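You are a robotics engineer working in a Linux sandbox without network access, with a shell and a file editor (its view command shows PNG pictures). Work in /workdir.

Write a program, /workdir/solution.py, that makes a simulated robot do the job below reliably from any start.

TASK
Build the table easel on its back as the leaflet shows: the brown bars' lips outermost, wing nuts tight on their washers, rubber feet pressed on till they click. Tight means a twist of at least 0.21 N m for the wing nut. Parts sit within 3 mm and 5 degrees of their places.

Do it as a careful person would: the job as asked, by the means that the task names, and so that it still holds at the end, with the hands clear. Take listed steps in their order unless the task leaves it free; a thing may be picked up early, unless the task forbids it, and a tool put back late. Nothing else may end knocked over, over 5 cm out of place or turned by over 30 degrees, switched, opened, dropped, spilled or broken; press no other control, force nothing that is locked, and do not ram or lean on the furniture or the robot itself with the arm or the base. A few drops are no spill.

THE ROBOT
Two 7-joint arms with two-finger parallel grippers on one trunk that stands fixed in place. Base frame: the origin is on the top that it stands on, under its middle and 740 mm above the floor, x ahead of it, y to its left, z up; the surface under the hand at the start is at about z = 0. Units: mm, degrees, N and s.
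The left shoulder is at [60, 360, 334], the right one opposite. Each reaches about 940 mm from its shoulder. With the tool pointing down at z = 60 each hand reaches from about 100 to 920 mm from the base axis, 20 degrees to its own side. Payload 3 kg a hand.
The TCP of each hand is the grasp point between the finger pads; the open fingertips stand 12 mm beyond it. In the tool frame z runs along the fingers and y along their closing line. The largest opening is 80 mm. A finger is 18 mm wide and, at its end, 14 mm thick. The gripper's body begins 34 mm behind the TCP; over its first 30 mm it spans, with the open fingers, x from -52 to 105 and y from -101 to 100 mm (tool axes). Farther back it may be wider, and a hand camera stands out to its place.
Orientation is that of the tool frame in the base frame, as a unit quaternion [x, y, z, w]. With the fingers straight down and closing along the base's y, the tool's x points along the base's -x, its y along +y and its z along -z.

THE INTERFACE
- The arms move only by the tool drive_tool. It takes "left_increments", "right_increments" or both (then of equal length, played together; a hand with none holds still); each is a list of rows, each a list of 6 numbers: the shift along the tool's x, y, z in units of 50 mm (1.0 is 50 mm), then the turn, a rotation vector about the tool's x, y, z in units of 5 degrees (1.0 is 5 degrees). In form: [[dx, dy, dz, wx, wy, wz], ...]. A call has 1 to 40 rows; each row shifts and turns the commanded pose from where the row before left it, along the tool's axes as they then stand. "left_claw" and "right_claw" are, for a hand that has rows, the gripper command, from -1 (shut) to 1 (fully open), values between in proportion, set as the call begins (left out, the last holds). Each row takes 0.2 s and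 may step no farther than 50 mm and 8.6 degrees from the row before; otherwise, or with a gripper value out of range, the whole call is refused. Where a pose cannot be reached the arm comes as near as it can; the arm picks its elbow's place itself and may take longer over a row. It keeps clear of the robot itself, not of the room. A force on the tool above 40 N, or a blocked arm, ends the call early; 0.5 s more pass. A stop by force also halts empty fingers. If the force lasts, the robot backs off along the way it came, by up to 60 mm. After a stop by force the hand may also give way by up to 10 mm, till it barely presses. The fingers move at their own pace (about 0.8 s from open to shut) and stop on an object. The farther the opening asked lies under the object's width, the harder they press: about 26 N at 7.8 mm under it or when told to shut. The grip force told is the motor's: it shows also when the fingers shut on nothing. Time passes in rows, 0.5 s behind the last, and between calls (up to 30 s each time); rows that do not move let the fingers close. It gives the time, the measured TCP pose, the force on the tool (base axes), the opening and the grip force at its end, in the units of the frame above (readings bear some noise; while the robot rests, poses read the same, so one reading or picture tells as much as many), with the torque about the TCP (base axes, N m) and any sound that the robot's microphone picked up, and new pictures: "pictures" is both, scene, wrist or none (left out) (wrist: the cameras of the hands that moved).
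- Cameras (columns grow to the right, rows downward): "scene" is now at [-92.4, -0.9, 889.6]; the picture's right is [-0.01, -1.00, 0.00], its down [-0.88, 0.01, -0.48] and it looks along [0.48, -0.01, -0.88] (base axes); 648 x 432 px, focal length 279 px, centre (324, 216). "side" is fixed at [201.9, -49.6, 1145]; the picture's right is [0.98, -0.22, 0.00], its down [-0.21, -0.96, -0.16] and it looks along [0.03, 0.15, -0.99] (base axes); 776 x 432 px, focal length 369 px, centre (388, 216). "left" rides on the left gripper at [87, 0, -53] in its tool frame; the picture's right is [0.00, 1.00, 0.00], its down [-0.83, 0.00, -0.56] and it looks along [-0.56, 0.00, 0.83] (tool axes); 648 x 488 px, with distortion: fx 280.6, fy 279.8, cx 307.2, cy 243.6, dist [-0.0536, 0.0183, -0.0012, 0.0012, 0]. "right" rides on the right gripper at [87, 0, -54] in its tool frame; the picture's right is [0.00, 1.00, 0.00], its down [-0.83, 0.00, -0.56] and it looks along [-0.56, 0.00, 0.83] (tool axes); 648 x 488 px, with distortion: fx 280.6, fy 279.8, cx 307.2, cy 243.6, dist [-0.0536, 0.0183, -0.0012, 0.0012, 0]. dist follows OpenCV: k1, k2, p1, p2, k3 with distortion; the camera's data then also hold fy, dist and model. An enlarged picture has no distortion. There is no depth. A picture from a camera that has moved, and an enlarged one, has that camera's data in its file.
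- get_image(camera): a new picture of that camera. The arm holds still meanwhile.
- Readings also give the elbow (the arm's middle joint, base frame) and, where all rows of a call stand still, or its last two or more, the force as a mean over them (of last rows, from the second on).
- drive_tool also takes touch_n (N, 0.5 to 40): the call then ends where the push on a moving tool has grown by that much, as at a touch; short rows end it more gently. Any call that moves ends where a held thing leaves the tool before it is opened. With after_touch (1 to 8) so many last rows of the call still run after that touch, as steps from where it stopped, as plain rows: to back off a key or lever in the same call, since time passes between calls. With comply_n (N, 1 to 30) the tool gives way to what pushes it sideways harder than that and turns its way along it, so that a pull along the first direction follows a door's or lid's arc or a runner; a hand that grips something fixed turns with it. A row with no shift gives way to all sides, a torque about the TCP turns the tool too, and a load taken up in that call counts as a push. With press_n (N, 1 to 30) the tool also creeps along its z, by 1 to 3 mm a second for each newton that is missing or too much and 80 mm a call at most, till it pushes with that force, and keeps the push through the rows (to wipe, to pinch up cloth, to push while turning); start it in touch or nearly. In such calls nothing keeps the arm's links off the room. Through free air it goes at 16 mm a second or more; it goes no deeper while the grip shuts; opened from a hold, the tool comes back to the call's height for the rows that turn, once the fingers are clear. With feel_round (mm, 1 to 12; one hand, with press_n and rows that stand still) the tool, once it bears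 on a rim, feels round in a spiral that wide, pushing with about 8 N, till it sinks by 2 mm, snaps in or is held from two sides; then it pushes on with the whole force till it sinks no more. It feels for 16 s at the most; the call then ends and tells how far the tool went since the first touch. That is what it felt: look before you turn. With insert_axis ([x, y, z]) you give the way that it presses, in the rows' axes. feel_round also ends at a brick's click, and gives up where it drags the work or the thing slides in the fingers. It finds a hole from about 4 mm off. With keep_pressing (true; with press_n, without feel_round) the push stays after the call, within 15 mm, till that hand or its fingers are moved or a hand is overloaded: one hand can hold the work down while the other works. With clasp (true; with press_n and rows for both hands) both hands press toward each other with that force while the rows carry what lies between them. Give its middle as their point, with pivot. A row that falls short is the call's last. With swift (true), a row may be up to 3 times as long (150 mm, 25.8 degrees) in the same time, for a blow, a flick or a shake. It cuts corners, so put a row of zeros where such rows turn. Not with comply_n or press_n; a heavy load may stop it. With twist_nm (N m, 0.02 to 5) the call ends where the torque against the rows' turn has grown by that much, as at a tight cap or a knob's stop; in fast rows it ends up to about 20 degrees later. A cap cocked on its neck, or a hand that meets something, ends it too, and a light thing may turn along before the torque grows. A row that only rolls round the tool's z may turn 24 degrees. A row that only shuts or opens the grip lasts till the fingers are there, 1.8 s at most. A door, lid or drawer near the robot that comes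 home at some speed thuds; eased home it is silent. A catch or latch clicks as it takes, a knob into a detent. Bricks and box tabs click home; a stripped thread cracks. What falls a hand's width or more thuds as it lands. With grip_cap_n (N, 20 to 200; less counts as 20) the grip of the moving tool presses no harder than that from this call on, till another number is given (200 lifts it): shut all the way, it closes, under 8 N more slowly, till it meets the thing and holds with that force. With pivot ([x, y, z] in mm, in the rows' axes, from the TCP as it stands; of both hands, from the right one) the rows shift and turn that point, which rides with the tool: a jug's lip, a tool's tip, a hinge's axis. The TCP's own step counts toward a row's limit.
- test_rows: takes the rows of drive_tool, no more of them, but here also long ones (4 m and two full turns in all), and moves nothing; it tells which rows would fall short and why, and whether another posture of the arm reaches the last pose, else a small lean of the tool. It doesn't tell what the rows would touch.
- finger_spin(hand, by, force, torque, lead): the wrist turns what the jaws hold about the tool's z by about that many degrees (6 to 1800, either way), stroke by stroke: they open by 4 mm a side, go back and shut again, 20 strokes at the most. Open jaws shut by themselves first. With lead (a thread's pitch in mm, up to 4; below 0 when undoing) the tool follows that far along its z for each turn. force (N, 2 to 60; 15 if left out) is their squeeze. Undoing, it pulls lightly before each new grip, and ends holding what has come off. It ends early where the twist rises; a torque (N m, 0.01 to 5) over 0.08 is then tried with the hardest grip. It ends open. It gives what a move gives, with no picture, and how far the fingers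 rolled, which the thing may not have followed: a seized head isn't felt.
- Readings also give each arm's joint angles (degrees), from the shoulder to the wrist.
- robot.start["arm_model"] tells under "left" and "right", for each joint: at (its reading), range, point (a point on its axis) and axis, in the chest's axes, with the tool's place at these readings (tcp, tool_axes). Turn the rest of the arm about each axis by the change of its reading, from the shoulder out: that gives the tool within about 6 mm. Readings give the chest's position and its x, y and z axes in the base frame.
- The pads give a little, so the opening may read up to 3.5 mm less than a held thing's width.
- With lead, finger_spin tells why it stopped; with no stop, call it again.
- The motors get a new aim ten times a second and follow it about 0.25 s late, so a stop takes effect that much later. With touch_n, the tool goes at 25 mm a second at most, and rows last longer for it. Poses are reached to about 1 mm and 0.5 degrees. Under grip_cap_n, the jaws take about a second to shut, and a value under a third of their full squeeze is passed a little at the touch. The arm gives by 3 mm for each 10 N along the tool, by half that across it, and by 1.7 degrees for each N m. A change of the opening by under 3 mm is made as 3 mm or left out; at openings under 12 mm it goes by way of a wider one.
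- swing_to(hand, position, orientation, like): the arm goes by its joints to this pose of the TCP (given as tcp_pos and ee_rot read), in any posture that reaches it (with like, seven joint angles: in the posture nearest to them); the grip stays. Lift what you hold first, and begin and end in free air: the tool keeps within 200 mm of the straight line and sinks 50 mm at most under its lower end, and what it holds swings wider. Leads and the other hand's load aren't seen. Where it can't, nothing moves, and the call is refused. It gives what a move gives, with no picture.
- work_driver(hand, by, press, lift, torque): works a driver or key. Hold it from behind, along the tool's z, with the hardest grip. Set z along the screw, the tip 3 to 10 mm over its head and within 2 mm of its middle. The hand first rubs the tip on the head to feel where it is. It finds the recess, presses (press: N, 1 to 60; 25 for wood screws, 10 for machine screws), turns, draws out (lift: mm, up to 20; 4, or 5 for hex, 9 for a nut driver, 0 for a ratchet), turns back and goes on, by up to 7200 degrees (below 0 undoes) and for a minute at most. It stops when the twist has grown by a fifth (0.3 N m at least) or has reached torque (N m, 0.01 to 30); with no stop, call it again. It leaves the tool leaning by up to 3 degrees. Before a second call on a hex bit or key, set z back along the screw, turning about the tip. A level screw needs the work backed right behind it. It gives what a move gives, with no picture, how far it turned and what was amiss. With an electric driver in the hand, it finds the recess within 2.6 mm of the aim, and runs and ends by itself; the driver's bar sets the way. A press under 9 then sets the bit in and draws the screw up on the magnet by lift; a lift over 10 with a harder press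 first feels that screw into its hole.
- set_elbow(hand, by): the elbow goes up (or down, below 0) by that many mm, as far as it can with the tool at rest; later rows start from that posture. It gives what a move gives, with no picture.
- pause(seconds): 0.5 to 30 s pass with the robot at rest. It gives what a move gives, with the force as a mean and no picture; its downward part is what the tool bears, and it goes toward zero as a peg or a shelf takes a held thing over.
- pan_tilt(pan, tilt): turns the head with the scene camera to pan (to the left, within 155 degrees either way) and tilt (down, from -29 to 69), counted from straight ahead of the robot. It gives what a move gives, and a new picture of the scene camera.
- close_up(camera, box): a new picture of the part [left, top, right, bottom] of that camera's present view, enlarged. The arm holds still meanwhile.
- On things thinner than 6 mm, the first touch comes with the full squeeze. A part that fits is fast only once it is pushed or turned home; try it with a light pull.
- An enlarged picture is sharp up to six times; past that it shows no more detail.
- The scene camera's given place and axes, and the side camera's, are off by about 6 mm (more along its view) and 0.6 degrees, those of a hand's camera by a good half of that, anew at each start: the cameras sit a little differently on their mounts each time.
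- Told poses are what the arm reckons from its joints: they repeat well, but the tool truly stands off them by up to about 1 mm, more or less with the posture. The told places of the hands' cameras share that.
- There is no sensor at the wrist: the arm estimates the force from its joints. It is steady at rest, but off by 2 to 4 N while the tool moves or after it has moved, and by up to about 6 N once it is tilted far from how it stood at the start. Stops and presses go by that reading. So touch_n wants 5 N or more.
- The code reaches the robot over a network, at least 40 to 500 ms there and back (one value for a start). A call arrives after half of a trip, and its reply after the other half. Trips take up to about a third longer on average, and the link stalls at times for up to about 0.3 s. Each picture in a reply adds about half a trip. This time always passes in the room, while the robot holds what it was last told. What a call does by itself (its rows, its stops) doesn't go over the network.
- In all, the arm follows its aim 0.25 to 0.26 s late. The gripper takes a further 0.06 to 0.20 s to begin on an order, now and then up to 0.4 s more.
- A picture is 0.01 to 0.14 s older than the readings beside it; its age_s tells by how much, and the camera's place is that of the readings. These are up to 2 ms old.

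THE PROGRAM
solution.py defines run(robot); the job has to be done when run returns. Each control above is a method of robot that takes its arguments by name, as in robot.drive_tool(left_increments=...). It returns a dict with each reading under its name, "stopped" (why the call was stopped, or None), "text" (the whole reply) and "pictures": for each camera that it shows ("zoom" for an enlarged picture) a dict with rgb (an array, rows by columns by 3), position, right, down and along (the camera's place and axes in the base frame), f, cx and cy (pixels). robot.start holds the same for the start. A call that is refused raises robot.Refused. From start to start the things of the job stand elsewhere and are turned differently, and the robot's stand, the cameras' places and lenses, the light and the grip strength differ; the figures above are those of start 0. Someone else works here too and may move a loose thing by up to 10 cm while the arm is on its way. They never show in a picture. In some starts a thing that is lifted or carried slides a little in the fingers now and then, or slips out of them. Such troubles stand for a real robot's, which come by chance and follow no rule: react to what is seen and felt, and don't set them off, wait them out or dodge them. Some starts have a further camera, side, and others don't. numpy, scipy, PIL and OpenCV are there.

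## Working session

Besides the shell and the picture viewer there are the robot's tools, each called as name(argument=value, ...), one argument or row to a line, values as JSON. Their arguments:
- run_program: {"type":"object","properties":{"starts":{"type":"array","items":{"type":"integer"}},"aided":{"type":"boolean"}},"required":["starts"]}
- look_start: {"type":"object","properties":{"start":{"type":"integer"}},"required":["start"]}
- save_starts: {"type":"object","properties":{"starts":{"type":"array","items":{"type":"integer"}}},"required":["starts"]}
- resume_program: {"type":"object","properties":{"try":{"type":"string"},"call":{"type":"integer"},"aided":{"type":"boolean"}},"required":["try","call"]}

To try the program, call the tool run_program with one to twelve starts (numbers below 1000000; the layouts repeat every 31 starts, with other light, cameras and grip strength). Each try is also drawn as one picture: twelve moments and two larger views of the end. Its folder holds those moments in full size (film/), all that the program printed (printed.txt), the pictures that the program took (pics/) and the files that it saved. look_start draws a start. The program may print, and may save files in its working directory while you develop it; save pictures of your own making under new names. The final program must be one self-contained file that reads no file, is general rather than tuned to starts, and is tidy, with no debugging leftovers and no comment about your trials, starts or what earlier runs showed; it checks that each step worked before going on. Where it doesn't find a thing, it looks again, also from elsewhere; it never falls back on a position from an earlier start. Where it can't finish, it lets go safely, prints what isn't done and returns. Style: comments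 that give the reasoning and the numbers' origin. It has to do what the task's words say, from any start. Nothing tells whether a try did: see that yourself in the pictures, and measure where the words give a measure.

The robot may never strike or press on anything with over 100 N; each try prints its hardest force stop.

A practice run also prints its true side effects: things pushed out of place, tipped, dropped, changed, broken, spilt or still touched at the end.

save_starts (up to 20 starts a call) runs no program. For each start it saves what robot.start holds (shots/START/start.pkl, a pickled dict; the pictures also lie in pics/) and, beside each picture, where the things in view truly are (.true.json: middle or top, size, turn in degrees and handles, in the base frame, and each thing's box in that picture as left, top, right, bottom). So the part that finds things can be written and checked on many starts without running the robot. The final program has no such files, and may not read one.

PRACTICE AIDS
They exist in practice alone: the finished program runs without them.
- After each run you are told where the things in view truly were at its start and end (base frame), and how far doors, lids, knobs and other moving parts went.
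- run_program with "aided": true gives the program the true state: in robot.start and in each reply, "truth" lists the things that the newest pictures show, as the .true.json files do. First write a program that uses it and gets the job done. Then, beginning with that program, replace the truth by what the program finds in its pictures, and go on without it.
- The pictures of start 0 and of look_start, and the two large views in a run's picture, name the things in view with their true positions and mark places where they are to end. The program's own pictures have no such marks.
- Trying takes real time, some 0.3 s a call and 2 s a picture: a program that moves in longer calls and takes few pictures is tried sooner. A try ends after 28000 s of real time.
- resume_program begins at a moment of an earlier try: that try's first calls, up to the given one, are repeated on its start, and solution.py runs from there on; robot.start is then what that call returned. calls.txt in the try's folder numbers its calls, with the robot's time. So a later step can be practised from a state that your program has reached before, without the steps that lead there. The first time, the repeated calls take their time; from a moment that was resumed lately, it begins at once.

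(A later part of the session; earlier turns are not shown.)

run_program(
  starts=[227,232,218,225,236,240,222,245,221,228,231,242],
  aided=true,
)

```text
start 227: the program ran to its end; ended at 1847 s after 1128 calls; force stops 0; side effects: none; picture: runs/035_start227/film.png
truly, at the start (base frame, mm): easel back frame middle [236.0, 155.0, 25.0], turned 84.0 degrees; easel leg middle [324.0, 330.0, 6.0], turned 4.0 degrees; easel leg middle [335.0, 378.0, 6.0], turned 3.0 degrees; easel mast middle [352.0, 464.0, 6.0], turned -164.0 degrees; canvas ledge middle [409.0, -249.0, 16.0], turned 96.0 degrees; top clamp bar middle [205.0, -114.0, 12.0], turned -9.0 degrees; easel washer middle [237.0, -189.0, 18.0], turned 94.0 degrees; easel washer middle [241.0, -241.0, 18.0], turned 94.0 degrees; easel washer middle [244.0, -293.0, 18.0], turned 94.0 degrees; easel washer middle [247.0, -345.0, 18.0], turned 94.0 degrees; wing nut middle [339.0, -248.0, 18.0], turned 63.0 degrees; wing nut middle [168.0, -398.0, 9.0], turned 141.0 degrees; wing nut middle [353.0, -61.0, 9.0], turned 24.0 degrees; wing nut middle [346.0, -411.0, 9.0], turned -117.0 degrees; rubber foot middle [481.0, -293.0, 10.0], turned -31.0 degrees; rubber foot middle [519.0, -254.0, 10.0], turned 5.0 degrees
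truly, at the end (base frame, mm): easel back frame middle [224.0, -41.0, 25.0], turned -150.0 degrees; easel leg middle [276.0, -81.0, 20.0], turned -54.0 degrees; easel leg middle [214.0, 25.0, 20.0], turned -56.0 degrees; easel mast middle [192.0, -60.0, 20.0], turned -150.0 degrees; canvas ledge middle [300.0, 3.0, 42.0], turned 120.0 degrees; top clamp bar middle [148.0, -84.0, 38.0], turned 120.0 degrees; easel washer middle [337.0, -62.0, 39.0], turned -151.0 degrees; easel washer middle [263.0, 67.0, 39.0], turned 60.0 degrees; easel washer middle [167.0, -116.0, 39.0], turned -131.0 degrees; easel washer middle [129.0, -52.0, 39.0], turned 7.0 degrees; wing nut middle [166.0, -117.0, 48.0], turned -155.0 degrees; wing nut middle [130.0, -52.0, 48.0], turned 25.0 degrees; wing nut middle [337.0, -62.0, 48.0], turned -149.0 degrees; wing nut middle [262.0, 68.0, 48.0], turned 31.0 degrees; rubber foot middle [399.0, -42.0, 20.0], turned 107.0 degrees; rubber foot middle [310.0, 111.0, 20.0], turned -48.0 degrees

start 232: the program ran to its end; ended at 1805 s after 1159 calls; force stops 0; side effects: none; picture: runs/035_start232/film.png
truly, at the start (base frame, mm): easel back frame middle [232.0, 92.0, 25.0], turned -92.0 degrees; easel leg middle [286.0, 378.0, 6.0], turned -6.0 degrees; easel leg middle [410.0, 472.0, 6.0], turned -3.0 degrees; easel mast middle [275.0, 590.0, 6.0], turned 176.0 degrees; canvas ledge middle [410.0, -160.0, 16.0], turned -88.0 degrees; top clamp bar middle [472.0, -178.0, 12.0], turned 97.0 degrees; easel washer middle [242.0, -92.0, 18.0], turned 90.0 degrees; easel washer middle [242.0, -144.0, 18.0], turned 90.0 degrees; easel washer middle [242.0, -196.0, 18.0], turned 90.0 degrees; easel washer middle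 [242.0, -248.0, 18.0], turned 90.0 degrees; wing nut middle [358.0, 125.0, 9.0], turned 41.0 degrees; wing nut middle [127.0, -150.0, 9.0], turned -167.0 degrees; wing nut middle [87.0, -44.0, 9.0], turned -15.0 degrees; wing nut middle [29.0, -239.0, 9.0], turned 39.0 degrees; rubber foot middle [283.0, -312.0, 10.0], turned -87.0 degrees; rubber foot middle [363.0, -54.0, 8.0], turned 162.0 degrees
truly, at the end (base frame, mm): easel back frame middle [450.0, -237.0, 25.0], turned 90.0 degrees; easel leg middle [389.0, -261.0, 20.0], turned -165.0 degrees; easel leg middle [512.0, -263.0, 20.0], turned 5.0 degrees; easel mast middle [450.0, -200.0, 20.0], turned 90.0 degrees; canvas ledge middle [450.0, -324.0, 42.0], turned 0.0 degrees; top clamp bar middle [452.0, -149.0, 38.0], turned 0.0 degrees; easel washer middle [375.0, -324.0, 39.0], turned -92.0 degrees; easel washer middle [525.0, -324.0, 39.0], turned -38.0 degrees; easel washer middle [414.0, -149.0, 39.0], turned -60.0 degrees; easel washer middle [488.0, -150.0, 39.0], turned -121.0 degrees; wing nut middle [375.0, -324.0, 48.0], turned 86.0 degrees; wing nut middle [414.0, -149.0, 48.0], turned -34.0 degrees; wing nut middle [525.0, -325.0, 48.0], turned -118.0 degrees; wing nut middle [488.0, -150.0, 48.0], turned -84.0 degrees; rubber foot middle [539.0, -389.0, 20.0], turned -168.0 degrees; rubber foot middle [361.0, -387.0, 20.0], turned -13.0 degrees

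start 218: the program ran to its end; ended at 1837 s after 1085 calls; force stops 1, the hardest at 40 N; side effects: none; picture: runs/035_start218/film.png
truly, at the start (base frame, mm): easel back frame middle [240.0, -249.0, 25.0], turned -110.0 degrees; easel leg middle [327.0, 16.0, 6.0], turned 5.0 degrees; easel leg middle [237.0, 64.0, 6.0], turned 6.0 degrees; easel mast middle [279.0, -47.0, 6.0], turned 174.0 degrees; canvas ledge middle [207.0, -436.0, 16.0], turned -3.0 degrees; top clamp bar middle [422.0, -568.0, 12.0], turned 111.0 degrees; easel washer middle [242.0, -492.0, 18.0], turned 90.0 degrees; easel washer middle [242.0, -544.0, 18.0], turned 90.0 degrees; easel washer middle [242.0, -596.0, 18.0], turned 90.0 degrees; easel washer middle [242.0, -648.0, 18.0], turned 90.0 degrees; wing nut middle [445.0, -691.0, 9.0], turned 86.0 degrees; wing nut middle [138.0, -643.0, 9.0], turned 47.0 degrees; wing nut middle [392.0, -353.0, 9.0], turned 121.0 degrees; wing nut middle [535.0, -539.0, 9.0], turned -16.0 degrees; rubber foot middle [412.0, -410.0, 10.0], turned -157.0 degrees; rubber foot middle [192.0, -735.0, 10.0], turned 50.0 degrees
truly, at the end (base frame, mm): easel back frame middle [245.0, 1.0, 25.0], turned 180.0 degrees; easel leg middle [270.0, -60.0, 20.0], turned -99.0 degrees; easel leg middle [269.0, 63.0, 20.0], turned -75.0 degrees; easel mast middle [208.0, 1.0, 20.0], turned -180.0 degrees; canvas ledge middle [333.0, 1.0, 42.0], turned 90.0 degrees; top clamp bar middle [157.0, 1.0, 38.0], turned 90.0 degrees; easel washer middle [332.0, -74.0, 39.0], turned 0.0 degrees; easel washer middle [332.0, 76.0, 39.0], turned 23.0 degrees; easel washer middle [157.0, -36.0, 39.0], turned -2.0 degrees; easel washer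 middle [158.0, 39.0, 39.0], turned 20.0 degrees; wing nut middle [332.0, 76.0, 48.0], turned 178.0 degrees; wing nut middle [157.0, -36.0, 48.0], turned 172.0 degrees; wing nut middle [332.0, -74.0, 48.0], turned 18.0 degrees; wing nut middle [157.0, 38.0, 48.0], turned -12.0 degrees; rubber foot middle [396.0, -88.0, 20.0], turned 78.0 degrees; rubber foot middle [395.0, 91.0, 20.0], turned -77.0 degrees

start 225: the program ran to its end; ended at 1968 s after 1028 calls; force stops 1, the hardest at 40 N; side effects: none; picture: runs/035_start225/film.png
truly, at the start (base frame, mm): easel back frame middle [222.0, 148.0, 25.0], turned 58.0 degrees; easel leg middle [400.0, 371.0, 6.0], turned 4.0 degrees; easel leg middle [386.0, 423.0, 6.0], turned 0.0 degrees; easel mast middle [428.0, 505.0, 6.0], turned 163.0 degrees; canvas ledge middle [416.0, -204.0, 16.0], turned -88.0 degrees; top clamp bar middle [476.0, -240.0, 12.0], turned -98.0 degrees; easel washer middle [226.0, -203.0, 18.0], turned 101.0 degrees; easel washer middle [236.0, -254.0, 18.0], turned 101.0 degrees; easel washer middle [246.0, -305.0, 18.0], turned 101.0 degrees; easel washer middle [256.0, -356.0, 18.0], turned 101.0 degrees; wing nut middle [356.0, -112.0, 9.0], turned 73.0 degrees; wing nut middle [446.0, -380.0, 9.0], turned 84.0 degrees; wing nut middle [295.0, -380.0, 11.0], turned 118.0 degrees; wing nut middle [231.0, -91.0, 9.0], turned 66.0 degrees; rubber foot middle [664.0, -189.0, 10.0], turned 43.0 degrees; rubber foot middle [531.0, -170.0, 10.0], turned 47.0 degrees
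truly, at the end (base frame, mm): easel back frame middle [476.0, -320.0, 25.0], turned 89.0 degrees; easel leg middle [414.0, -344.0, 20.0], turned -147.0 degrees; easel leg middle [537.0, -345.0, 20.0], turned -163.0 degrees; easel mast middle [476.0, -282.0, 20.0], turned 89.0 degrees; canvas ledge middle [474.0, -407.0, 42.0], turned -1.0 degrees; top clamp bar middle [477.0, -233.0, 38.0], turned -1.0 degrees; easel washer middle [400.0, -406.0, 39.0], turned 91.0 degrees; easel washer middle [550.0, -408.0, 39.0], turned -95.0 degrees; easel washer middle [440.0, -232.0, 39.0], turned 113.0 degrees; easel washer middle [514.0, -233.0, 39.0], turned -114.0 degrees; wing nut middle [400.0, -406.0, 48.0], turned -78.0 degrees; wing nut middle [440.0, -232.0, 48.0], turned 83.0 degrees; wing nut middle [514.0, -233.0, 48.0], turned 86.0 degrees; wing nut middle [550.0, -408.0, 48.0], turned -111.0 degrees; rubber foot middle [563.0, -472.0, 20.0], turned 11.0 degrees; rubber foot middle [385.0, -470.0, 20.0], turned 167.0 degrees

start 236: the program ran to its end; ended at 1604 s after 1009 calls; force stops 0; side effects: none; picture: runs/035_start236/film.png
truly, at the start (base frame, mm): easel back frame middle [206.0, 189.0, 25.0], turned -14.0 degrees; easel leg middle [306.0, 359.0, 6.0], turned -5.0 degrees; easel leg middle [371.0, 417.0, 6.0], turned 0.0 degrees; easel mast middle [345.0, 512.0, 6.0], turned 19.0 degrees; canvas ledge middle [394.0, -87.0, 16.0], turned -75.0 degrees; top clamp bar middle [472.0, -218.0, 12.0], turned 74.0 degrees; wing nut middle [384.0, -317.0, 9.0], turned -44.0 degrees; wing nut middle [632.0, -174.0, 9.0], turned 132.0 degrees; rubber foot middle [265.0, -75.0, 19.0], turned -141.0 degrees; rubber foot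 middle [415.0, -273.0, 10.0], turned 6.0 degrees; easel leaflet middle [572.0, 83.0, 133.0], turned -94.0 degrees; light switch rocker middle [736.0, -586.0, 403.0], turned to 7.0 degrees (shut -7.0, open 7.0); second light switch rocker middle [736.0, -613.0, 403.0], turned to 7.0 degrees (shut -7.0, open 7.0)
truly, at the end (base frame, mm): easel back frame middle [301.0, 159.0, 25.0], turned 30.0 degrees; easel leg middle [248.0, 201.0, 20.0], turned -75.0 degrees; easel leg middle [310.0, 94.0, 20.0], turned 35.0 degrees; easel mast middle [333.0, 178.0, 20.0], turned 30.0 degrees; canvas ledge middle [225.0, 116.0, 42.0], turned -60.0 degrees; top clamp bar middle [377.0, 202.0, 38.0], turned -61.0 degrees; wing nut middle [187.0, 181.0, 48.0], turned 44.0 degrees; wing nut middle [621.0, -149.0, 9.0], turned 113.0 degrees; rubber foot middle [282.0, -76.0, 19.0], turned -141.0 degrees; rubber foot middle [415.0, -273.0, 10.0], turned 6.0 degrees; black paint pan middle [304.0, 609.0, 6.0], turned -92.0 degrees; watercolour brush middle [386.0, 690.0, 15.0], turned 0.0 degrees; blue paint pan middle [306.0, 676.0, 6.0], turned -90.0 degrees; purple paint pan middle [244.0, 609.0, 6.0], turned -81.0 degrees; light switch rocker middle [736.0, -586.0, 403.0], turned to 7.0 degrees (shut -7.0, open 7.0); second light switch rocker middle [736.0, -613.0, 403.0], turned to 7.0 degrees (shut -7.0, open 7.0)
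truly, parts that move: light switch rocker turns from -7 (shut) to 7 (open) degrees: 7 at the start, 7 to 7 on the way, 7 at the end; second light switch rocker turns from -7 (shut) to 7 (open) degrees: 7 at the start, 7 to 7 on the way, 7 at the end

start 240: the program ran to its end; ended at 2123 s after 1128 calls; force stops 0; side effects: none; picture: runs/035_start240/film.png
truly, at the start (base frame, mm): easel back frame middle [261.0, 152.0, 25.0], turned 179.0 degrees; easel leg middle [295.0, 303.0, 6.0], turned -3.0 degrees; easel leg middle [416.0, 359.0, 6.0], turned 5.0 degrees; easel mast middle [416.0, 432.0, 6.0], turned -7.0 degrees; canvas ledge middle [292.0, -42.0, 16.0], turned 9.0 degrees; top clamp bar middle [605.0, -236.0, 12.0], turned 80.0 degrees; easel washer middle [250.0, -187.0, 18.0], turned 110.0 degrees; easel washer middle [268.0, -236.0, 18.0], turned 110.0 degrees; easel washer middle [286.0, -284.0, 18.0], turned 110.0 degrees; easel washer middle [304.0, -333.0, 18.0], turned 110.0 degrees; wing nut middle [411.0, 33.0, 9.0], turned 95.0 degrees; wing nut middle [394.0, -445.0, 9.0], turned -87.0 degrees; wing nut middle [113.0, -144.0, 9.0], turned -133.0 degrees; wing nut middle [380.0, -206.0, 18.0], turned -133.0 degrees; rubber foot middle [490.0, -412.0, 10.0], turned 165.0 degrees; rubber foot middle [357.0, -145.0, 19.0], turned -14.0 degrees
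truly, at the end (base frame, mm): easel back frame middle [250.0, 159.0, 25.0], turned 90.0 degrees; easel leg middle [189.0, 134.0, 20.0], turned 170.0 degrees; easel leg middle [312.0, 134.0, 20.0], turned -173.0 degrees; easel mast middle [250.0, 196.0, 20.0], turned 90.0 degrees; canvas ledge middle [251.0, 72.0, 42.0], turned 0.0 degrees; top clamp bar middle [250.0, 246.0, 38.0], turned 1.0 degrees; easel washer middle [175.0, 72.0, 39.0], turned 90.0 degrees; easel washer middle [326.0, 71.0, 39.0], turned 96.0 degrees; easel washer middle [214.0, 246.0, 39.0], turned 98.0 degrees; easel washer middle [287.0, 246.0, 39.0], turned 91.0 degrees; wing nut middle [325.0, 71.0, 48.0], turned -92.0 degrees; wing nut middle [175.0, 71.0, 48.0], turned -97.0 degrees; wing nut middle [288.0, 246.0, 48.0], turned -96.0 degrees; wing nut middle [214.0, 246.0, 48.0], turned -91.0 degrees; rubber foot middle [340.0, 8.0, 20.0], turned -168.0 degrees; rubber foot middle [162.0, 7.0, 20.0], turned 168.0 degrees

start 222: the program ran to its end; ended at 370 s after 277 calls; force stops 0; side effects: te clamp is still touched; picture: runs/035_start222/film.png
truly, at the start (base frame, mm): easel back frame middle [255.0, 61.0, 25.0], turned -93.0 degrees; easel leg middle [269.0, 224.0, 6.0], turned -11.0 degrees; easel leg middle [308.0, 405.0, 6.0], turned 20.0 degrees; easel mast middle [341.0, 513.0, 6.0], turned 178.0 degrees; canvas ledge middle [534.0, -322.0, 16.0], turned -82.0 degrees; top clamp bar middle [185.0, -425.0, 12.0], turned -23.0 degrees; easel washer middle [264.0, -134.0, 18.0], turned 92.0 degrees; easel washer middle [265.0, -186.0, 18.0], turned 92.0 degrees; easel washer middle [267.0, -238.0, 18.0], turned 92.0 degrees; easel washer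 middle [268.0, -290.0, 18.0], turned 92.0 degrees; wing nut middle [422.0, -108.0, 9.0], turned 137.0 degrees; wing nut middle [103.0, -185.0, 9.0], turned 70.0 degrees; wing nut middle [455.0, -311.0, 9.0], turned 18.0 degrees; wing nut middle [47.0, -73.0, 9.0], turned -53.0 degrees; rubber foot middle [363.0, -91.0, 8.0], turned -171.0 degrees; rubber foot middle [371.0, -153.0, 19.0], turned 23.0 degrees
truly, at the end (base frame, mm): easel back frame middle [300.0, 41.0, 25.0], turned -120.0 degrees; easel leg middle [365.0, 33.0, 20.0], turned -71.0 degrees; easel leg middle [259.0, 94.0, 20.0], turned -142.0 degrees; easel mast middle [281.0, 9.0, 20.0], turned -120.0 degrees; canvas ledge middle [342.0, 117.0, 42.0], turned 150.0 degrees; top clamp bar middle [321.0, -583.0, 377.0], turned -39.0 degrees; easel washer middle [264.0, -134.0, 18.0], turned 92.0 degrees; easel washer middle [265.0, -186.0, 18.0], turned 92.0 degrees; easel washer middle [267.0, -238.0, 18.0], turned 92.0 degrees; easel washer middle [268.0, -290.0, 18.0], turned 92.0 degrees; wing nut middle [422.0, -108.0, 9.0], turned 137.0 degrees; wing nut middle [103.0, -185.0, 9.0], turned 70.0 degrees; wing nut middle [455.0, -311.0, 9.0], turned 18.0 degrees; wing nut middle [47.0, -73.0, 9.0], turned -53.0 degrees; rubber foot middle [363.0, -91.0, 8.0], turned -171.0 degrees; rubber foot middle [371.0, -153.0, 19.0], turned 23.0 degrees

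start 245: the program ran to its end; ended at 2055 s after 1289 calls; force stops 2, the hardest at 40 N; side effects: none; picture: runs/035_start245/film.png
truly, at the start (base frame, mm): easel back frame middle [230.0, 108.0, 25.0], turned 79.0 degrees; easel leg middle [311.0, 302.0, 6.0], turned -1.0 degrees; easel leg middle [349.0, 354.0, 6.0], turned -1.0 degrees; easel mast middle [335.0, 474.0, 6.0], turned 165.0 degrees; canvas ledge middle [450.0, -265.0, 16.0], turned -82.0 degrees; top clamp bar middle [411.0, 9.0, 12.0], turned -80.0 degrees; easel washer middle [242.0, -192.0, 18.0], turned 90.0 degrees; easel washer middle [242.0, -244.0, 18.0], turned 90.0 degrees; easel washer middle [242.0, -296.0, 18.0], turned 90.0 degrees; easel washer middle [242.0, -348.0, 18.0], turned 90.0 degrees; wing nut middle [110.0, -218.0, 9.0], turned 107.0 degrees; wing nut middle [131.0, -141.0, 9.0], turned 138.0 degrees; wing nut middle [370.0, -180.0, 11.0], turned -19.0 degrees; wing nut middle [451.0, -403.0, 9.0], turned 80.0 degrees; rubber foot middle [272.0, -128.0, 10.0], turned 121.0 degrees; rubber foot middle [376.0, -229.0, 8.0], turned 97.0 degrees
truly, at the end (base frame, mm): easel back frame middle [450.0, -356.0, 25.0], turned 90.0 degrees; easel leg middle [388.0, -382.0, 20.0], turned -38.0 degrees; easel leg middle [511.0, -381.0, 20.0], turned 137.0 degrees; easel mast middle [450.0, -318.0, 20.0], turned 90.0 degrees; canvas ledge middle [449.0, -444.0, 42.0], turned 0.0 degrees; top clamp bar middle [451.0, -269.0, 38.0], turned 0.0 degrees; easel washer middle [374.0, -444.0, 39.0], turned 91.0 degrees; easel washer middle [524.0, -444.0, 39.0], turned 112.0 degrees; easel washer middle [414.0, -269.0, 39.0], turned 107.0 degrees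; easel washer middle [487.0, -269.0, 39.0], turned -115.0 degrees; wing nut middle [413.0, -269.0, 48.0], turned 87.0 degrees; wing nut middle [375.0, -443.0, 48.0], turned -95.0 degrees; wing nut middle [487.0, -269.0, 48.0], turned 108.0 degrees; wing nut middle [525.0, -444.0, 48.0], turned 91.0 degrees; rubber foot middle [539.0, -507.0, 20.0], turned -168.0 degrees; rubber foot middle [361.0, -508.0, 20.0], turned 168.0 degrees

start 221: the program ran to its end; ended at 1853 s after 1151 calls; force stops 0; side effects: none; picture: runs/035_start221/film.png
truly, at the start (base frame, mm): easel back frame middle [298.0, -310.0, 25.0], turned 0.0 degrees; easel leg middle [350.0, -83.0, 6.0], turned -2.0 degrees; easel leg middle [398.0, -14.0, 6.0], turned -3.0 degrees; easel mast middle [251.0, -154.0, 6.0], turned 4.0 degrees; canvas ledge middle [343.0, -626.0, 16.0], turned -90.0 degrees; top clamp bar middle [453.0, -753.0, 12.0], turned 109.0 degrees; easel washer middle [158.0, -599.0, 18.0], turned 101.0 degrees; easel washer middle [168.0, -650.0, 18.0], turned 101.0 degrees; easel washer middle [178.0, -701.0, 18.0], turned 101.0 degrees; easel washer middle [188.0, -752.0, 18.0], turned 101.0 degrees; wing nut middle [311.0, -814.0, 9.0], turned -45.0 degrees; wing nut middle [142.0, -868.0, 9.0], turned 89.0 degrees; wing nut middle [516.0, -632.0, 9.0], turned 76.0 degrees; wing nut middle [285.0, -451.0, 9.0], turned 117.0 degrees; rubber foot middle [355.0, -442.0, 10.0], turned 3.0 degrees; rubber foot middle [252.0, -692.0, 19.0], turned -80.0 degrees
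truly, at the end (base frame, mm): easel back frame middle [299.0, 40.0, 25.0], turned 149.0 degrees; easel leg middle [352.0, 81.0, 20.0], turned -99.0 degrees; easel leg middle [289.0, -25.0, 20.0], turned -140.0 degrees; easel mast middle [267.0, 59.0, 20.0], turned 149.0 degrees; canvas ledge middle [374.0, -5.0, 42.0], turned 59.0 degrees; top clamp bar middle [225.0, 85.0, 38.0], turned 59.0 degrees; easel washer middle [336.0, -69.0, 39.0], turned 156.0 degrees; easel washer middle [413.0, 59.0, 39.0], turned -61.0 degrees; easel washer middle [205.0, 54.0, 39.0], turned -33.0 degrees; easel washer middle [243.0, 117.0, 39.0], turned 149.0 degrees; wing nut middle [205.0, 53.0, 48.0], turned -10.0 degrees; wing nut middle [243.0, 117.0, 48.0], turned 156.0 degrees; wing nut middle [413.0, 60.0, 48.0], turned -5.0 degrees; wing nut middle [336.0, -69.0, 48.0], turned 132.0 degrees; rubber foot middle [383.0, -114.0, 20.0], turned -133.0 degrees; rubber foot middle [474.0, 40.0, 20.0], turned 72.0 degrees

start 228: the program ran to its end; ended at 2382 s after 1417 calls; force stops 0; side effects: none; picture: runs/035_start228/film.png
truly, at the start (base frame, mm): easel back frame middle [293.0, -427.0, 25.0], turned -20.0 degrees; easel leg middle [442.0, -206.0, 6.0], turned 5.0 degrees; easel leg middle [345.0, -153.0, 6.0], turned 5.0 degrees; easel mast middle [464.0, -33.0, 6.0], turned 152.0 degrees; canvas ledge middle [416.0, -793.0, 16.0], turned -97.0 degrees; top clamp bar middle [549.0, -790.0, 12.0], turned -115.0 degrees; easel washer middle [228.0, -709.0, 18.0], turned 92.0 degrees; easel washer middle [230.0, -761.0, 18.0], turned 92.0 degrees; easel washer middle [232.0, -813.0, 18.0], turned 92.0 degrees; easel washer middle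 [235.0, -865.0, 18.0], turned 92.0 degrees; wing nut middle [372.0, -619.0, 9.0], turned 84.0 degrees; wing nut middle [81.0, -574.0, 9.0], turned 123.0 degrees; wing nut middle [327.0, -903.0, 5.0], turned 174.0 degrees; wing nut middle [185.0, -973.0, 9.0], turned 156.0 degrees; rubber foot middle [132.0, -662.0, 10.0], turned -69.0 degrees; rubber foot middle [162.0, -813.0, 10.0], turned -4.0 degrees
truly, at the end (base frame, mm): easel back frame middle [275.0, -80.0, 25.0], turned 150.0 degrees; easel leg middle [328.0, -40.0, 20.0], turned 59.0 degrees; easel leg middle [266.0, -145.0, 20.0], turned -118.0 degrees; easel mast middle [242.0, -61.0, 20.0], turned 150.0 degrees; canvas ledge middle [351.0, -123.0, 42.0], turned 60.0 degrees; top clamp bar middle [199.0, -36.0, 38.0], turned 60.0 degrees; easel washer middle [314.0, -188.0, 39.0], turned 150.0 degrees; easel washer middle [388.0, -58.0, 39.0], turned 172.0 degrees; wing nut middle [313.0, -188.0, 48.0], turned -23.0 degrees; wing nut middle [181.0, -68.0, 48.0], turned -27.0 degrees; wing nut middle [217.0, -4.0, 48.0], turned 148.0 degrees; wing nut middle [388.0, -58.0, 48.0], turned 149.0 degrees; rubber foot middle [362.0, -232.0, 20.0], turned -132.0 degrees; rubber foot middle [312.0, 206.0, 12.0], turned -163.0 degrees; small water cup middle [390.0, 630.0, 17.0], turned 90.0 degrees; easel leaflet middle [579.0, -481.0, 133.0], turned -84.0 degrees

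start 231: the program ran to its end; ended at 1811 s after 1075 calls; force stops 0; side effects: none; picture: runs/035_start231/film.png
truly, at the start (base frame, mm): easel back frame middle [221.0, 85.0, 25.0], turned 81.0 degrees; easel leg middle [468.0, 316.0, 6.0], turned -1.0 degrees; easel leg middle [354.0, 365.0, 6.0], turned 3.0 degrees; easel mast middle [291.0, 423.0, 6.0], turned -10.0 degrees; canvas ledge middle [51.0, -182.0, 16.0], turned -88.0 degrees; top clamp bar middle [543.0, -268.0, 12.0], turned 9.0 degrees; easel washer middle [267.0, -199.0, 18.0], turned 97.0 degrees; easel washer middle [274.0, -250.0, 18.0], turned 97.0 degrees; easel washer middle [280.0, -302.0, 18.0], turned 97.0 degrees; easel washer middle [287.0, -354.0, 18.0], turned 97.0 degrees; wing nut middle [401.0, -353.0, 18.0], turned 21.0 degrees; wing nut middle [412.0, -266.0, 5.0], turned 82.0 degrees; wing nut middle [443.0, -223.0, 9.0], turned 94.0 degrees; wing nut middle [322.0, -77.0, 9.0], turned -167.0 degrees; rubber foot middle [317.0, -124.0, 10.0], turned -57.0 degrees; rubber foot middle [184.0, -155.0, 10.0], turned 25.0 degrees
truly, at the end (base frame, mm): easel back frame middle [250.0, 81.0, 25.0], turned 90.0 degrees; easel leg middle [188.0, 55.0, 20.0], turned -168.0 degrees; easel leg middle [312.0, 56.0, 20.0], turned 6.0 degrees; easel mast middle [249.0, 118.0, 20.0], turned 90.0 degrees; canvas ledge middle [250.0, -7.0, 42.0], turned 0.0 degrees; top clamp bar middle [249.0, 168.0, 38.0], turned 0.0 degrees; easel washer middle [175.0, -7.0, 39.0], turned 90.0 degrees; easel washer middle [326.0, -6.0, 39.0], turned -120.0 degrees; easel washer middle [212.0, 168.0, 39.0], turned 90.0 degrees; easel washer middle [287.0, 168.0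, 39.0], turned 91.0 degrees; wing nut middle [213.0, 168.0, 48.0], turned -90.0 degrees; wing nut middle [287.0, 168.0, 48.0], turned 92.0 degrees; wing nut middle [325.0, -6.0, 48.0], turned 87.0 degrees; wing nut middle [175.0, -7.0, 48.0], turned -80.0 degrees; rubber foot middle [161.0, -71.0, 20.0], turned -12.0 degrees; rubber foot middle [339.0, -70.0, 20.0], turned -168.0 degrees

start 242: the program ran to its end; ended at 1784 s after 1109 calls; force stops 0; side effects: none; picture: runs/035_start242/film.png
truly, at the start (base frame, mm): easel back frame middle [265.0, 35.0, 25.0], turned -178.0 degrees; easel leg middle [247.0, 202.0, 6.0], turned 7.0 degrees; easel leg middle [469.0, 297.0, 6.0], turned 19.0 degrees; easel mast middle [490.0, 475.0, 6.0], turned 174.0 degrees; canvas ledge middle [519.0, -327.0, 16.0], turned -43.0 degrees; top clamp bar middle [220.0, -452.0, 12.0], turned -78.0 degrees; wing nut middle [537.0, -223.0, 9.0], turned 77.0 degrees; rubber foot middle [408.0, -326.0, 10.0], turned 45.0 degrees; rubber foot middle [355.0, -256.0, 19.0], turned 47.0 degrees; easel leaflet middle [509.0, 21.0, 133.0], turned -90.0 degrees; fittings board middle [289.0, -262.0, 9.0], turned -89.0 degrees
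truly, at the end (base frame, mm): easel back frame middle [376.0, 401.0, 25.0], turned 30.0 degrees; easel leg middle [324.0, 441.0, 20.0], turned 115.0 degrees; easel leg middle [385.0, 335.0, 20.0], turned 129.0 degrees; easel mast middle [408.0, 419.0, 20.0], turned 30.0 degrees; canvas ledge middle [300.0, 357.0, 42.0], turned -60.0 degrees; top clamp bar middle [451.0, 444.0, 38.0], turned -60.0 degrees; wing nut middle [433.0, 476.0, 48.0], turned -83.0 degrees; rubber foot middle [290.0, 248.0, 20.0], turned 132.0 degrees; rubber foot middle [201.0, 402.0, 20.0], turned 108.0 degrees; watercolour brush middle [386.0, 640.0, 15.0], turned 0.0 degrees; blue paint pan middle [306.0, 626.0, 6.0], turned -90.0 degrees; brush rest middle [385.0, 625.0, 9.0], turned -90.0 degrees; teal paint pan middle [310.0, 685.0, 6.0], turned -98.0 degrees; light switch rocker middle [736.0, -636.0, 403.0], turned to 7.0 degrees (shut -7.0, open 7.0); second light switch rocker middle [736.0, -664.0, 403.0], turned to 7.0 degrees (shut -7.0, open 7.0)
truly, parts that move: light switch rocker turns from -7 (shut) to 7 (open) degrees: 7 at the start, 7 to 7 on the way, 7 at the end; second light switch rocker turns from -7 (shut) to 7 (open) degrees: 7 at the start, 7 to 7 on the way, 7 at the end
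```

```bash
cd /workdir; cp -r src src_035; for s in 227 232 218 225 236 240 222 245 221 228 231 242; do echo "== $s"; grep -h "TROUBLE\|CRASH\|RESULT\|END\|Error" runs/035_start$s/log.txt | cut -c1-150; done
```

```text
== 227
504 754 TROUBLE the nut was not where it had been
628 989 TROUBLE the nut was not where it had been
917 1544 TROUBLE the foot 1 has slid too far in the fingers
943 1582 TROUBLE the foot was not where it had been
1051 1738 TROUBLE the foot 2 has slid too far in the fingers
1128 1847 RESULT 19 19 None
1128 1847 END cpu 113
== 232
73 72 TROUBLE the frame was not where it had been
179 203 TROUBLE the first leg would not go over its pins
221 267 TROUBLE the fingers did not close on the part as they should
402 504 TROUBLE a part slipped out of the fingers
1103 1726 TROUBLE the foot was not where it had been
1159 1805 RESULT 19 19 None
1159 1805 END cpu 123
== 218
71 94 TROUBLE a part slipped out of the fingers
220 324 TROUBLE a part slipped out of the fingers
972 1654 TROUBLE a part slipped out of the fingers
1021 1730 TROUBLE the fingers did not close on the part as they should
1085 1837 RESULT 19 19 None
1085 1837 END cpu 75
== 225
62 105 TROUBLE a part slipped out of the fingers
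586 1038 TROUBLE the nut was not where it had been
870 1654 TROUBLE the foot 1 has slid too far in the fingers
960 1826 TROUBLE the foot lies otherwise than it seemed
1028 1967 RESULT 19 19 None
1028 1967 END cpu 114
== 236
112 137 TROUBLE the mast does not sit in the fingers as it should
681 1035 TROUBLE the fingers did not close on the part as they should
822 1280 TROUBLE no nut could be reached
847 1310 TROUBLE no nut could be reached
871 1340 TROUBLE the nut lies otherwise than it seemed
900 1390 TROUBLE no nut could be reached
924 1424 TROUBLE the nut lies otherwise than it seemed
925 1427 TROUBLE no nut could be reached
959 1501 TROUBLE the nut lies otherwise than it seemed
961 1504 TROUBLE no nut could be reached
973 1529 TROUBLE the nut lies otherwise than it seemed
995 1572 TROUBLE no nut could be reached
1006 1593 TROUBLE the nut lies otherwise than it seemed
1007 1595 TROUBLE no nut could be reached
1009 1604 RESULT 15 19 no nut could be reached
1009 1604 END cpu 194
== 240
1128 2122 RESULT 19 19 None
1128 2122 END cpu 131
== 222
92 101 TROUBLE the fingers did not close on the part as they should
273 334 TROUBLE the right arm fell short or met something
274 335 TROUBLE there was no room to set a part down
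274 335 TROUBLE there was no room to set a part down
274 335 TROUBLE there was no room to set a part down
274 335 TROUBLE there was no room to set a part down
274 335 TROUBLE there was no room to set a part down
274 335 TROUBLE there was no room to set a part down
274 335 TROUBLE there was no room to set a part down
274 335 TROUBLE there was no room to set a part down
274 335 TROUBLE there was no room to set a part down
274 335 TROUBLE there was no room to set a part down
274 335 TROUBLE there was no room to set a part down
277 370 RESULT 4 19 there was no room to set a part down
277 370 END cpu 62
== 245
158 185 TROUBLE the ledge does not sit in the fingers as it should
361 459 TROUBLE the washer 3 has slid too far in the fingers
438 568 TROUBLE the nut was not where it had been
792 1231 TROUBLE the nut had been moved
802 1242 TROUBLE the nut had been moved
818 1267 TROUBLE the nut had been moved
848 1328 TROUBLE the nut had been moved
859 1345 TROUBLE the nut had been moved
864 1352 TROUBLE the nut had been moved
894 1411 TROUBLE the nut lies otherwise than it seemed
903 1428 TROUBLE the nut had been moved
934 1481 TROUBLE the fingers did not close on the part as they should
977 1551 TROUBLE a part slipped out of the fingers
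1289 2055 RESULT 19 19 None
1289 2055 END cpu 179
== 221
424 547 TROUBLE the left arm found no way
456 617 TROUBLE the frame had been moved
756 1203 TROUBLE a part slipped out of the fingers
796 1258 TROUBLE a part slipped out of the fingers
906 1483 TROUBLE the fingers came down on a nut's wing
935 1530 TROUBLE the fingers came down on a nut's wing
1086 1763 TROUBLE the foot 2 has slid too far in the fingers
1151 1853 RESULT 19 19 None
1151 1853 END cpu 60
== 228
148 206 TROUBLE the leg lies otherwise than it seemed
333 487 TROUBLE a part slipped out of the fingers
534 845 TROUBLE a part slipped out of the fingers
655 1081 TROUBLE the fingers did not close on the part as they should
685 1128 TROUBLE the fingers did not close on the part as they should
1029 1783 TROUBLE the foot 2 has slid too far in the fingers
1039 1798 TROUBLE the foot was not where it had been
1067 1846 TROUBLE the foot was not where it had been
1119 1924 TROUBLE the foot was not where it had been
1150 1976 TROUBLE the foot was not where it had been
1178 2024 TROUBLE the foot was not where it had been
1235 2106 TROUBLE the foot was not where it had been
1265 2151 TROUBLE the foot was not where it had been
1297 2202 TROUBLE the foot was not where it had been
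1349 2276 TROUBLE the foot was not where it had been
1380 2325 TROUBLE the foot was not where it had been
1415 2375 TROUBLE the foot was not where it had been
1417 2382 RESULT 18 19 the foot was not where it had been
1417 2382 END cpu 153
== 231
644 1030 TROUBLE the nut 3 has slid too far in the fingers
1075 1811 RESULT 19 19 None
1075 1811 END cpu 145
== 242
446 602 TROUBLE the washer 4 has slid too far in the fingers
844 1346 TROUBLE the nut had been moved
959 1564 TROUBLE the foot was not where it had been
1109 1784 RESULT 19 19 None
1109 1784 END cpu 137
```

```bash
cd /workdir; cat lg sp; ./lg 035 222 225 280 200; ./sp 035 222 262 277 420
```

```text
#!/bin/bash
# lg RUN START from to [width]
awk -v a=$3 -v b=$4 '$1>=a && $1<=b' runs/$1_start$2/log.txt | grep -v " tent \|calibrate\| stroke .* None " | sed -e 's/  */ /g; s/\[ /[/g; s/ \]/]/g; s/\. / /g; s/\.\]/]/g; s/stopped in row.*measured one/STOP/; s/\(\.[0-9][0-9]\)[0-9]*/\1/g' | cut -c1-${5:-150}
#!/bin/bash
# sp RUN START from to [width]
awk -v a=$3 -v b=$4 '$1>=a && $1<=b' runs/$1_start$2/spy.txt | sed -e "s/_increments//; s/drive_tool //; s/'//g; s/the commanded pose is now the measured one//; s/[a-z]* joints allow a turn about the tools z of: \[[^]]*\]//; s/, /,/g; s/\.0\([],]\)/\1/g" | cut -c1-${5:-230}
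226 280 in hand ledge [0.05 -0.07 -0.29 0.36 0.1 -0.07] 0.75
226 280 locate frame 0.78 [-0.94 -0.84 0]
231 286 begun -4.77 0
233 288 in hand ledge [0.01 0.22 -0.11 0.46 -0.1 0.05] 0.82
234 290 left to go 0.52
236 291 in hand ledge [-0.21 -0.18 -0.35 0.14 0.13 -0.22] 0.61
241 297 laid ledge [-0.87 -0.09 0.64 -0.12 0.12 -0.08] 1.2 0.62
241 297 STEP top bar
241 297 fetch top bar right [184.03 -425.15 12] costs 6.4 0.0 1.2
246 304 locate bar 1.00 [1.03 0.31 0]
251 310 grip 23.1 20.5 27.5 [-0.65 0.55 -0.13]
253 311 in hand bar [0.13 -0.07 0.3 -0.28 -0.4 -0.3] 1.00
262 322 in hand bar [4.47 -0.47 -12.14 -0.17 -14.82 0.96] 0.60
262 322 locate frame 0.78 [0.52 -0.39 0]
267 329 begun -5.06 0
269 330 in hand bar [1.05 0.17 3.99 -0.26 -2.88 -0.04] 0.83
272 334 in hand bar [0.03 0.04 0.02 0.05 0.22 0.06] 0.86
272 334 locate frame 0.76 [-0.41 0.55 0]
273 334 TROUBLE the right arm fell short or met something
274 335 TROUBLE there was no room to set a part down
274 335 TROUBLE there was no room to set a part down
274 335 TROUBLE there was no room to set a part down
274 335 TROUBLE there was no room to set a part down
274 335 TROUBLE there was no room to set a part down
274 335 TROUBLE there was no room to set a part down
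274 335 TROUBLE there was no room to set a part down
274 335 TROUBLE there was no room to set a part down
274 335 TROUBLE there was no room to set a part down
274 335 TROUBLE there was no room to set a part down
274 335 TROUBLE there was no room to set a part down
277 370 RESULT 4 19 there was no room to set a part down
277 370 END cpu 62
262 321.6 close_up {camera: right,box: [0,0,648,488]} | r pNone FNone MNone oNone q[] 
263 324.1 {right: 2x} | r p[234.9,-23,86.7] F[0.4,-0.3,-1.7] M[-0.09,-0.21,0.08] o23.3 q[44,35,42,136,-71,96,-8] 
264 325.7 {right: 3x} | r p[234.8,-23.3,74.3] F[-0.5,-1.2,-0.4] M[0.01,-0.07,0.29] o23.3 q[39,41,47,135,-75,101,-6] 
265 326.9 {right: 3x} | r p[234.6,-22.2,74.2] F[-0.2,-0.6,-0.8] M[0,-0.11,0.24] o23.3 q[37,42,48,135,-76,102,-6] 
266 328.1 {right: 3x} | r p[234.6,-22.2,74.2] F[-0.2,-0.7,-0.7] M[0.01,-0.11,0.25] o23.3 q[37,42,48,135,-76,102,-6] 
267 329.3 {touch_n: 6,right: 3x} | r p[235.1,-22.3,67] F[0.8,-0.6,-0.5] M[-0.1,-0.06,0.15] o23.3 q[35,46,50,134,-78,105,-5] 
268 330.5 pause {seconds: 0.6} 
269 330.5 close_up {camera: right,box: [0,0,648,488]} | r pNone FNone MNone oNone q[] 
270 332.3 {right: 4x} | r p[234.6,-22.7,93.6] F[0.8,-0.2,-2.5] M[-0.08,-0.27,-0.05] o23.3 q[33,41,54,136,-76,104,-7] 
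271 333.5 pause {seconds: 0.6} 
272 333.5 close_up {camera: right,box: [0,0,648,488]} | r pNone FNone MNone oNone q[] 
273 334.5 {right: 1x} | r p[234.6,-22.6,89.1] F[-0.2,-2.2,-1.5] M[0.02,-0.24,0.31] o23.3 q[34,42,52,135,-76,105,-6] right hand out of reach,approached as far as the arm can: row 1 (row 1: the arm would meet the robots body; short by 9.0 mm and 2.0 degrees) / 
274 335.3 {right: 1x} | r p[234.7,-22.8,90.2] F[-0.6,-2.1,-1.3] M[0.02,-0.22,0.27] o23.3 q[34,42,53,135,-76,105,-6] 
275 335.3 test_rows {right: 1x} | r pNone FNone MNone oNone q[] every row is in reach
276 367.5 swing_to {hand: right,position: [420.63,-346.83,231.23],orientation: [-0.31,0.77,-0.37,-0.41],like: [2.35,9.12,21.56,132.66,-39.33,99.18,-1.75]} | r p[420.8,-347.4,231.1] F[1.3,1.7,0.1] M[-0.05,0.28,0.07] o23.3 q[2,9,22,133,-39,99,-2] 
277 369.5 swing_to {hand: right,position: [330,-590,400],orientation: [0.34,0.93,0.06,-0.16],like: [-29.31,-23.56,-9.48,130.02,-2.87,93.26,3]} | r p[330.1,-590.1,400.1] F[-0.3,1.4,-0.8] M[-0.3,0,0.05] o23.3 q[-29,-24,-10,130,-3,93,3] 
```

View /workdir/runs/035_start222/film.png

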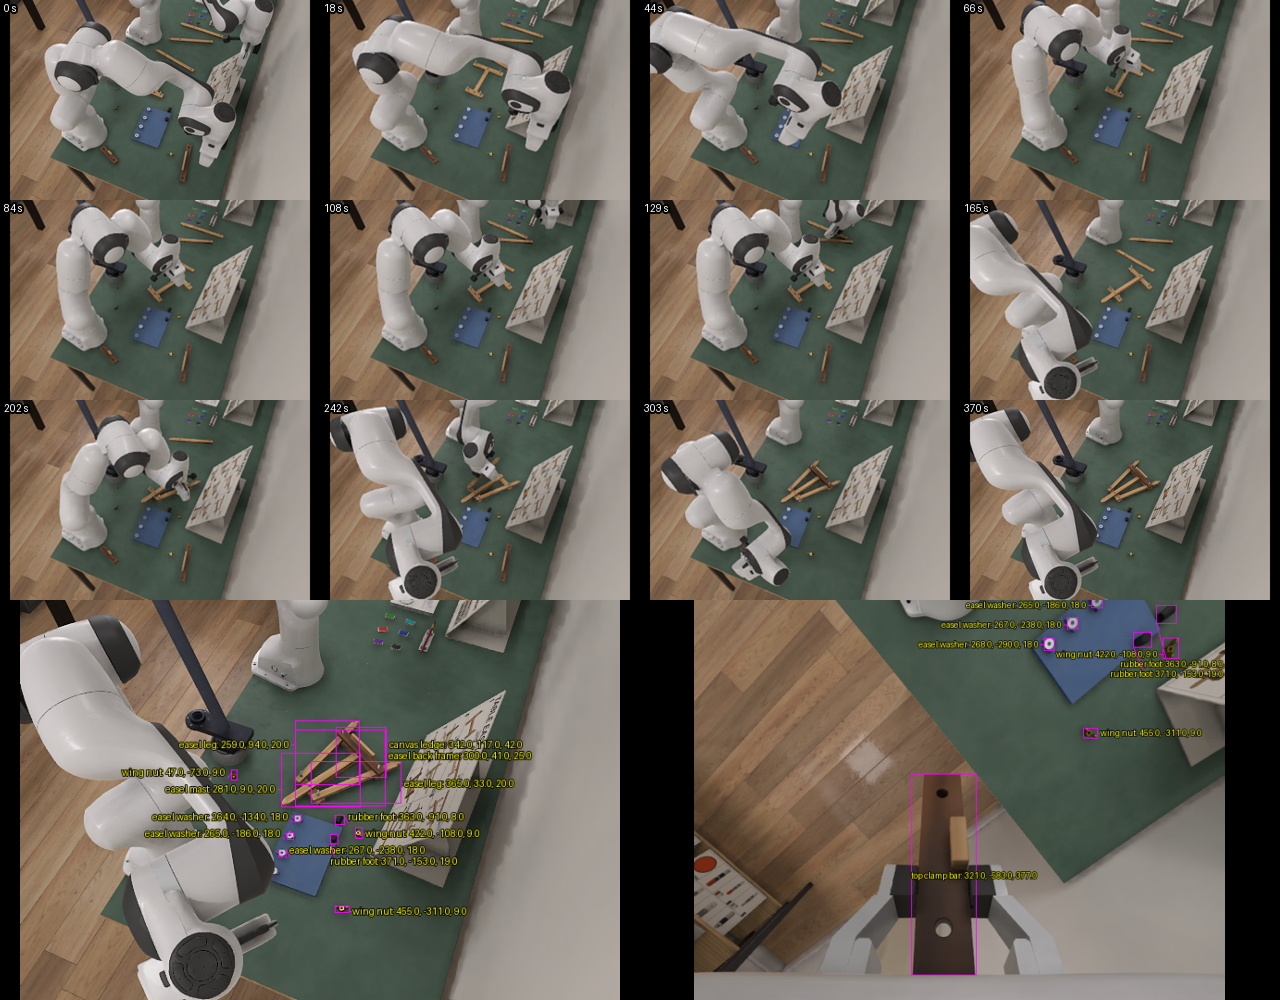

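```bash
cd /workdir; ./lg 035 236 0 1010 170 | grep -v "stroke\| locate frame\| in hand\|depth\| stud\|begun\|left to go" | awk '$1>640 || /nut/' | head -150
```

```text
44 49 seen ['nut'] [190 -375 10] 16 nut 0.89 0 [193.35 -373.83 -0] 0
45 49 seen ['nut'] [635 -172 10] 17 nut 0.88 0 [633.2 -173.68 0] 0
46 49 seen ['nut'] [385 -317 10] 16 nut 0.86 0 [385.45 -316.37 0] 0
47 49 seen ['nut'] [472 -322 10] 16 nut 0.82 0 [470.94 -320.85 0] 0
405 500 STEP nut 1
426 530 fetch nut 1 left [385.45 -316.37 8.85] costs 0.0 1.3 0.1
431 536 seen ['nut'] [385 -316 9] 15 nut 0.81 0 [383.85 -317.05 0] 0
452 561 STEP tightening nut 1
513 703 STEP nut 2
539 760 fetch nut 2 right [470.94 -320.85 8.85] costs 0.0 0.0 0.2
544 767 seen ['nut'] [471 -321 9] 15 nut 0.86 0 [470.03 -321.04 -0] 0
567 796 STEP tightening nut 2
633 952 STEP nut 3
647 986 grip 21.6 18.5 25.5 [0.81 -0.15 0]
657 1003 set down frame [0.19 0.1 -0.25]
661 1007 move nut right [462.84 -205.76 0] 0.0 makeshift 31/54 slack 0
677 1029 seen ['nut'] [633 -174 9] 15 nut 0.69 0 [631.65 -173.55 -0] 0
681 1035 grip 0.0 0.5 34.5 [0.54 0.18 0.47]
681 1035 TROUBLE the fingers did not close on the part as they should
693 1048 seen ['board'] [258 -177 10] 67 board 0.73 0 [257.01 -176.52 0] 0
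694 1048 seen ['nut'] [626 -148 10] 17 nut 0.88 0 [623.27 -149.69 0] 0
695 1048 seen ['foot'] [283 -71 10] 13 foot 0.87 0 [282.7 -73.07 0] 0
701 1054 seen ['board'] [257 -176 10] 68 board 0.74 0 [256.04 -177.15 0] 0
707 1059 seen ['board'] [258 -178 10] 68 board 0.73 0 [256.73 -176.17 0] 0
707 1059 STEP nut 3
707 1059 move nut left [361.57 -125.13 0] 45.0 makeshift 32/-36 slack 0
714 1078 seen ['nut'] [193 -374 9] 15 nut 0.9 0 [191.91 -375.33 -0] 0
718 1084 grip 31.4 0.5 35.5 [-1.25 -0.77 0.3]
728 1097 set down nut [0.53 -0.57 0.6]
732 1101 seen ['nut'] [362 -125 9] 15 nut 0.92 0 [361.69 -126.53 -0] 0
732 1101 fetch nut 3 left [361.69 -126.53 8.85] costs 0.0 0.2 0.1
737 1113 seen ['nut'] [362 -127 9] 15 nut 0.83 0 [361.1 -126.38 -0] 0
741 1118 grip 12.1 8.5 15.5 [-0.5 0.68 -0.8]
758 1135 STEP tightening nut 3
766 1146 grip 17.2 15 22 [0.86 -0.42 0.7]
822 1280 STEP nut 4
822 1280 TROUBLE no nut could be reached
834 1299 seen ['board'] [258 -176 10] 67 board 0.74 0 [256.37 -176.08 0] 0
835 1299 seen ['nut'] [625 -149 10] 17 nut 0.9 0 [622.7 -149.58 0] 0
841 1304 seen ['board'] [257 -176 10] 68 board 0.68 0 [256.74 -176.56 0] 0
847 1310 seen ['board'] [258 -177 10] 68 board 0.74 0 [257.66 -177.4 0] 0
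847 1310 STEP nut 4
847 1310 TROUBLE no nut could be reached
853 1318 seen ['board'] [257 -177 10] 67 board 0.74 0 [256.32 -176.18 0] 0
854 1318 seen ['nut'] [625 -149 10] 17 nut 0.9 0 [622.53 -149.64 -0] 0
860 1324 seen ['board'] [257 -175 10] 67 board 0.75 0 [257.76 -176.96 0] 0
866 1329 seen ['board'] [258 -178 10] 68 board 0.75 0 [257.66 -177.53 0] 0
866 1329 STEP nut 4
866 1329 move nut right [418.7 -171.13 0] 0.0 makeshift 14/54 slack 0
871 1340 seen ['nut'] [623 -150 9] 15 nut 0.69 0 [621.16 -149.06 -0] 0
871 1340 TROUBLE the nut lies otherwise than it seemed
872 1343 STEP nut 4
872 1343 move frame right [300 160 0] -90.00 
888 1376 grip 21.7 18.5 25.5 [-0.09 0.46 0.1]
896 1385 set down frame [0.3 0.29 0.09]
900 1390 TROUBLE no nut could be reached
906 1403 seen ['board'] [258 -177 10] 67 board 0.74 0 [256.42 -176.45 0] 0
907 1403 seen ['nut'] [625 -149 10] 17 nut 0.88 0 [622.95 -149.79 0] 0
913 1408 seen ['board'] [257 -176 10] 67 board 0.69 0 [256.72 -176.71 0] 0
919 1414 seen ['board'] [258 -178 10] 67 board 0.76 0 [257.23 -177.06 0] 0
919 1414 STEP nut 4
919 1414 move nut right [385.87 -46.67 0] 45.0 makeshift 14/54 slack 0
924 1424 seen ['nut'] [623 -150 9] 15 nut 0.69 0 [621.16 -148.8 -0] 0
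924 1424 TROUBLE the nut lies otherwise than it seemed
925 1427 STEP nut 4
925 1427 TROUBLE no nut could be reached
932 1441 seen ['nut'] [627 -148 10] 17 nut 0.9 0 [623.26 -149.76 0] 0
932 1441 STEP nut 4
932 1441 move frame right [300 120 0] 29.99 
941 1466 grip 21.5 18.5 25.5 [0.83 0.46 0.4]
949 1479 set down frame [0.3 0.46 -0.09]
953 1483 move nut right [399.19 -25.06 0] 0.0 makeshift 14/54 slack 6
959 1501 seen ['nut'] [623 -150 9] 15 nut 0.71 0 [621.19 -148.98 -0] 0
959 1501 TROUBLE the nut lies otherwise than it seemed
961 1504 STEP nut 4
961 1504 TROUBLE no nut could be reached
967 1516 seen ['nut'] [625 -149 10] 17 nut 0.89 0 [622.69 -149.73 0] 0
968 1516 STEP nut 4
968 1516 move nut right [387.08 -47.62 0] 0.0 makeshift 14/54 slack 0
973 1529 seen ['nut'] [623 -150 9] 15 nut 0.7 0 [620.97 -148.88 -0] 0
973 1529 TROUBLE the nut lies otherwise than it seemed
974 1532 STEP nut 4
974 1532 move frame right [300 160 0] 29.99 
983 1559 grip 21.7 18.5 25.5 [0.5 -0.48 -0.6]
991 1568 set down frame [0.17 -0.21 -0.09]
995 1572 TROUBLE no nut could be reached
1001 1581 seen ['nut'] [625 -149 10] 17 nut 0.9 0 [622.82 -149.61 0] 0
1001 1581 STEP nut 4
1001 1581 move nut right [399.01 20.22 0] 0.0 makeshift 14/54 slack 0
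1006 1593 seen ['nut'] [623 -150 9] 15 nut 0.71 0 [621.03 -148.84 -0] 0
1006 1593 TROUBLE the nut lies otherwise than it seemed
1007 1595 STEP nut 4
1007 1595 TROUBLE no nut could be reached
1009 1604 RESULT 15 19 no nut could be reached
1009 1604 END cpu 194
```

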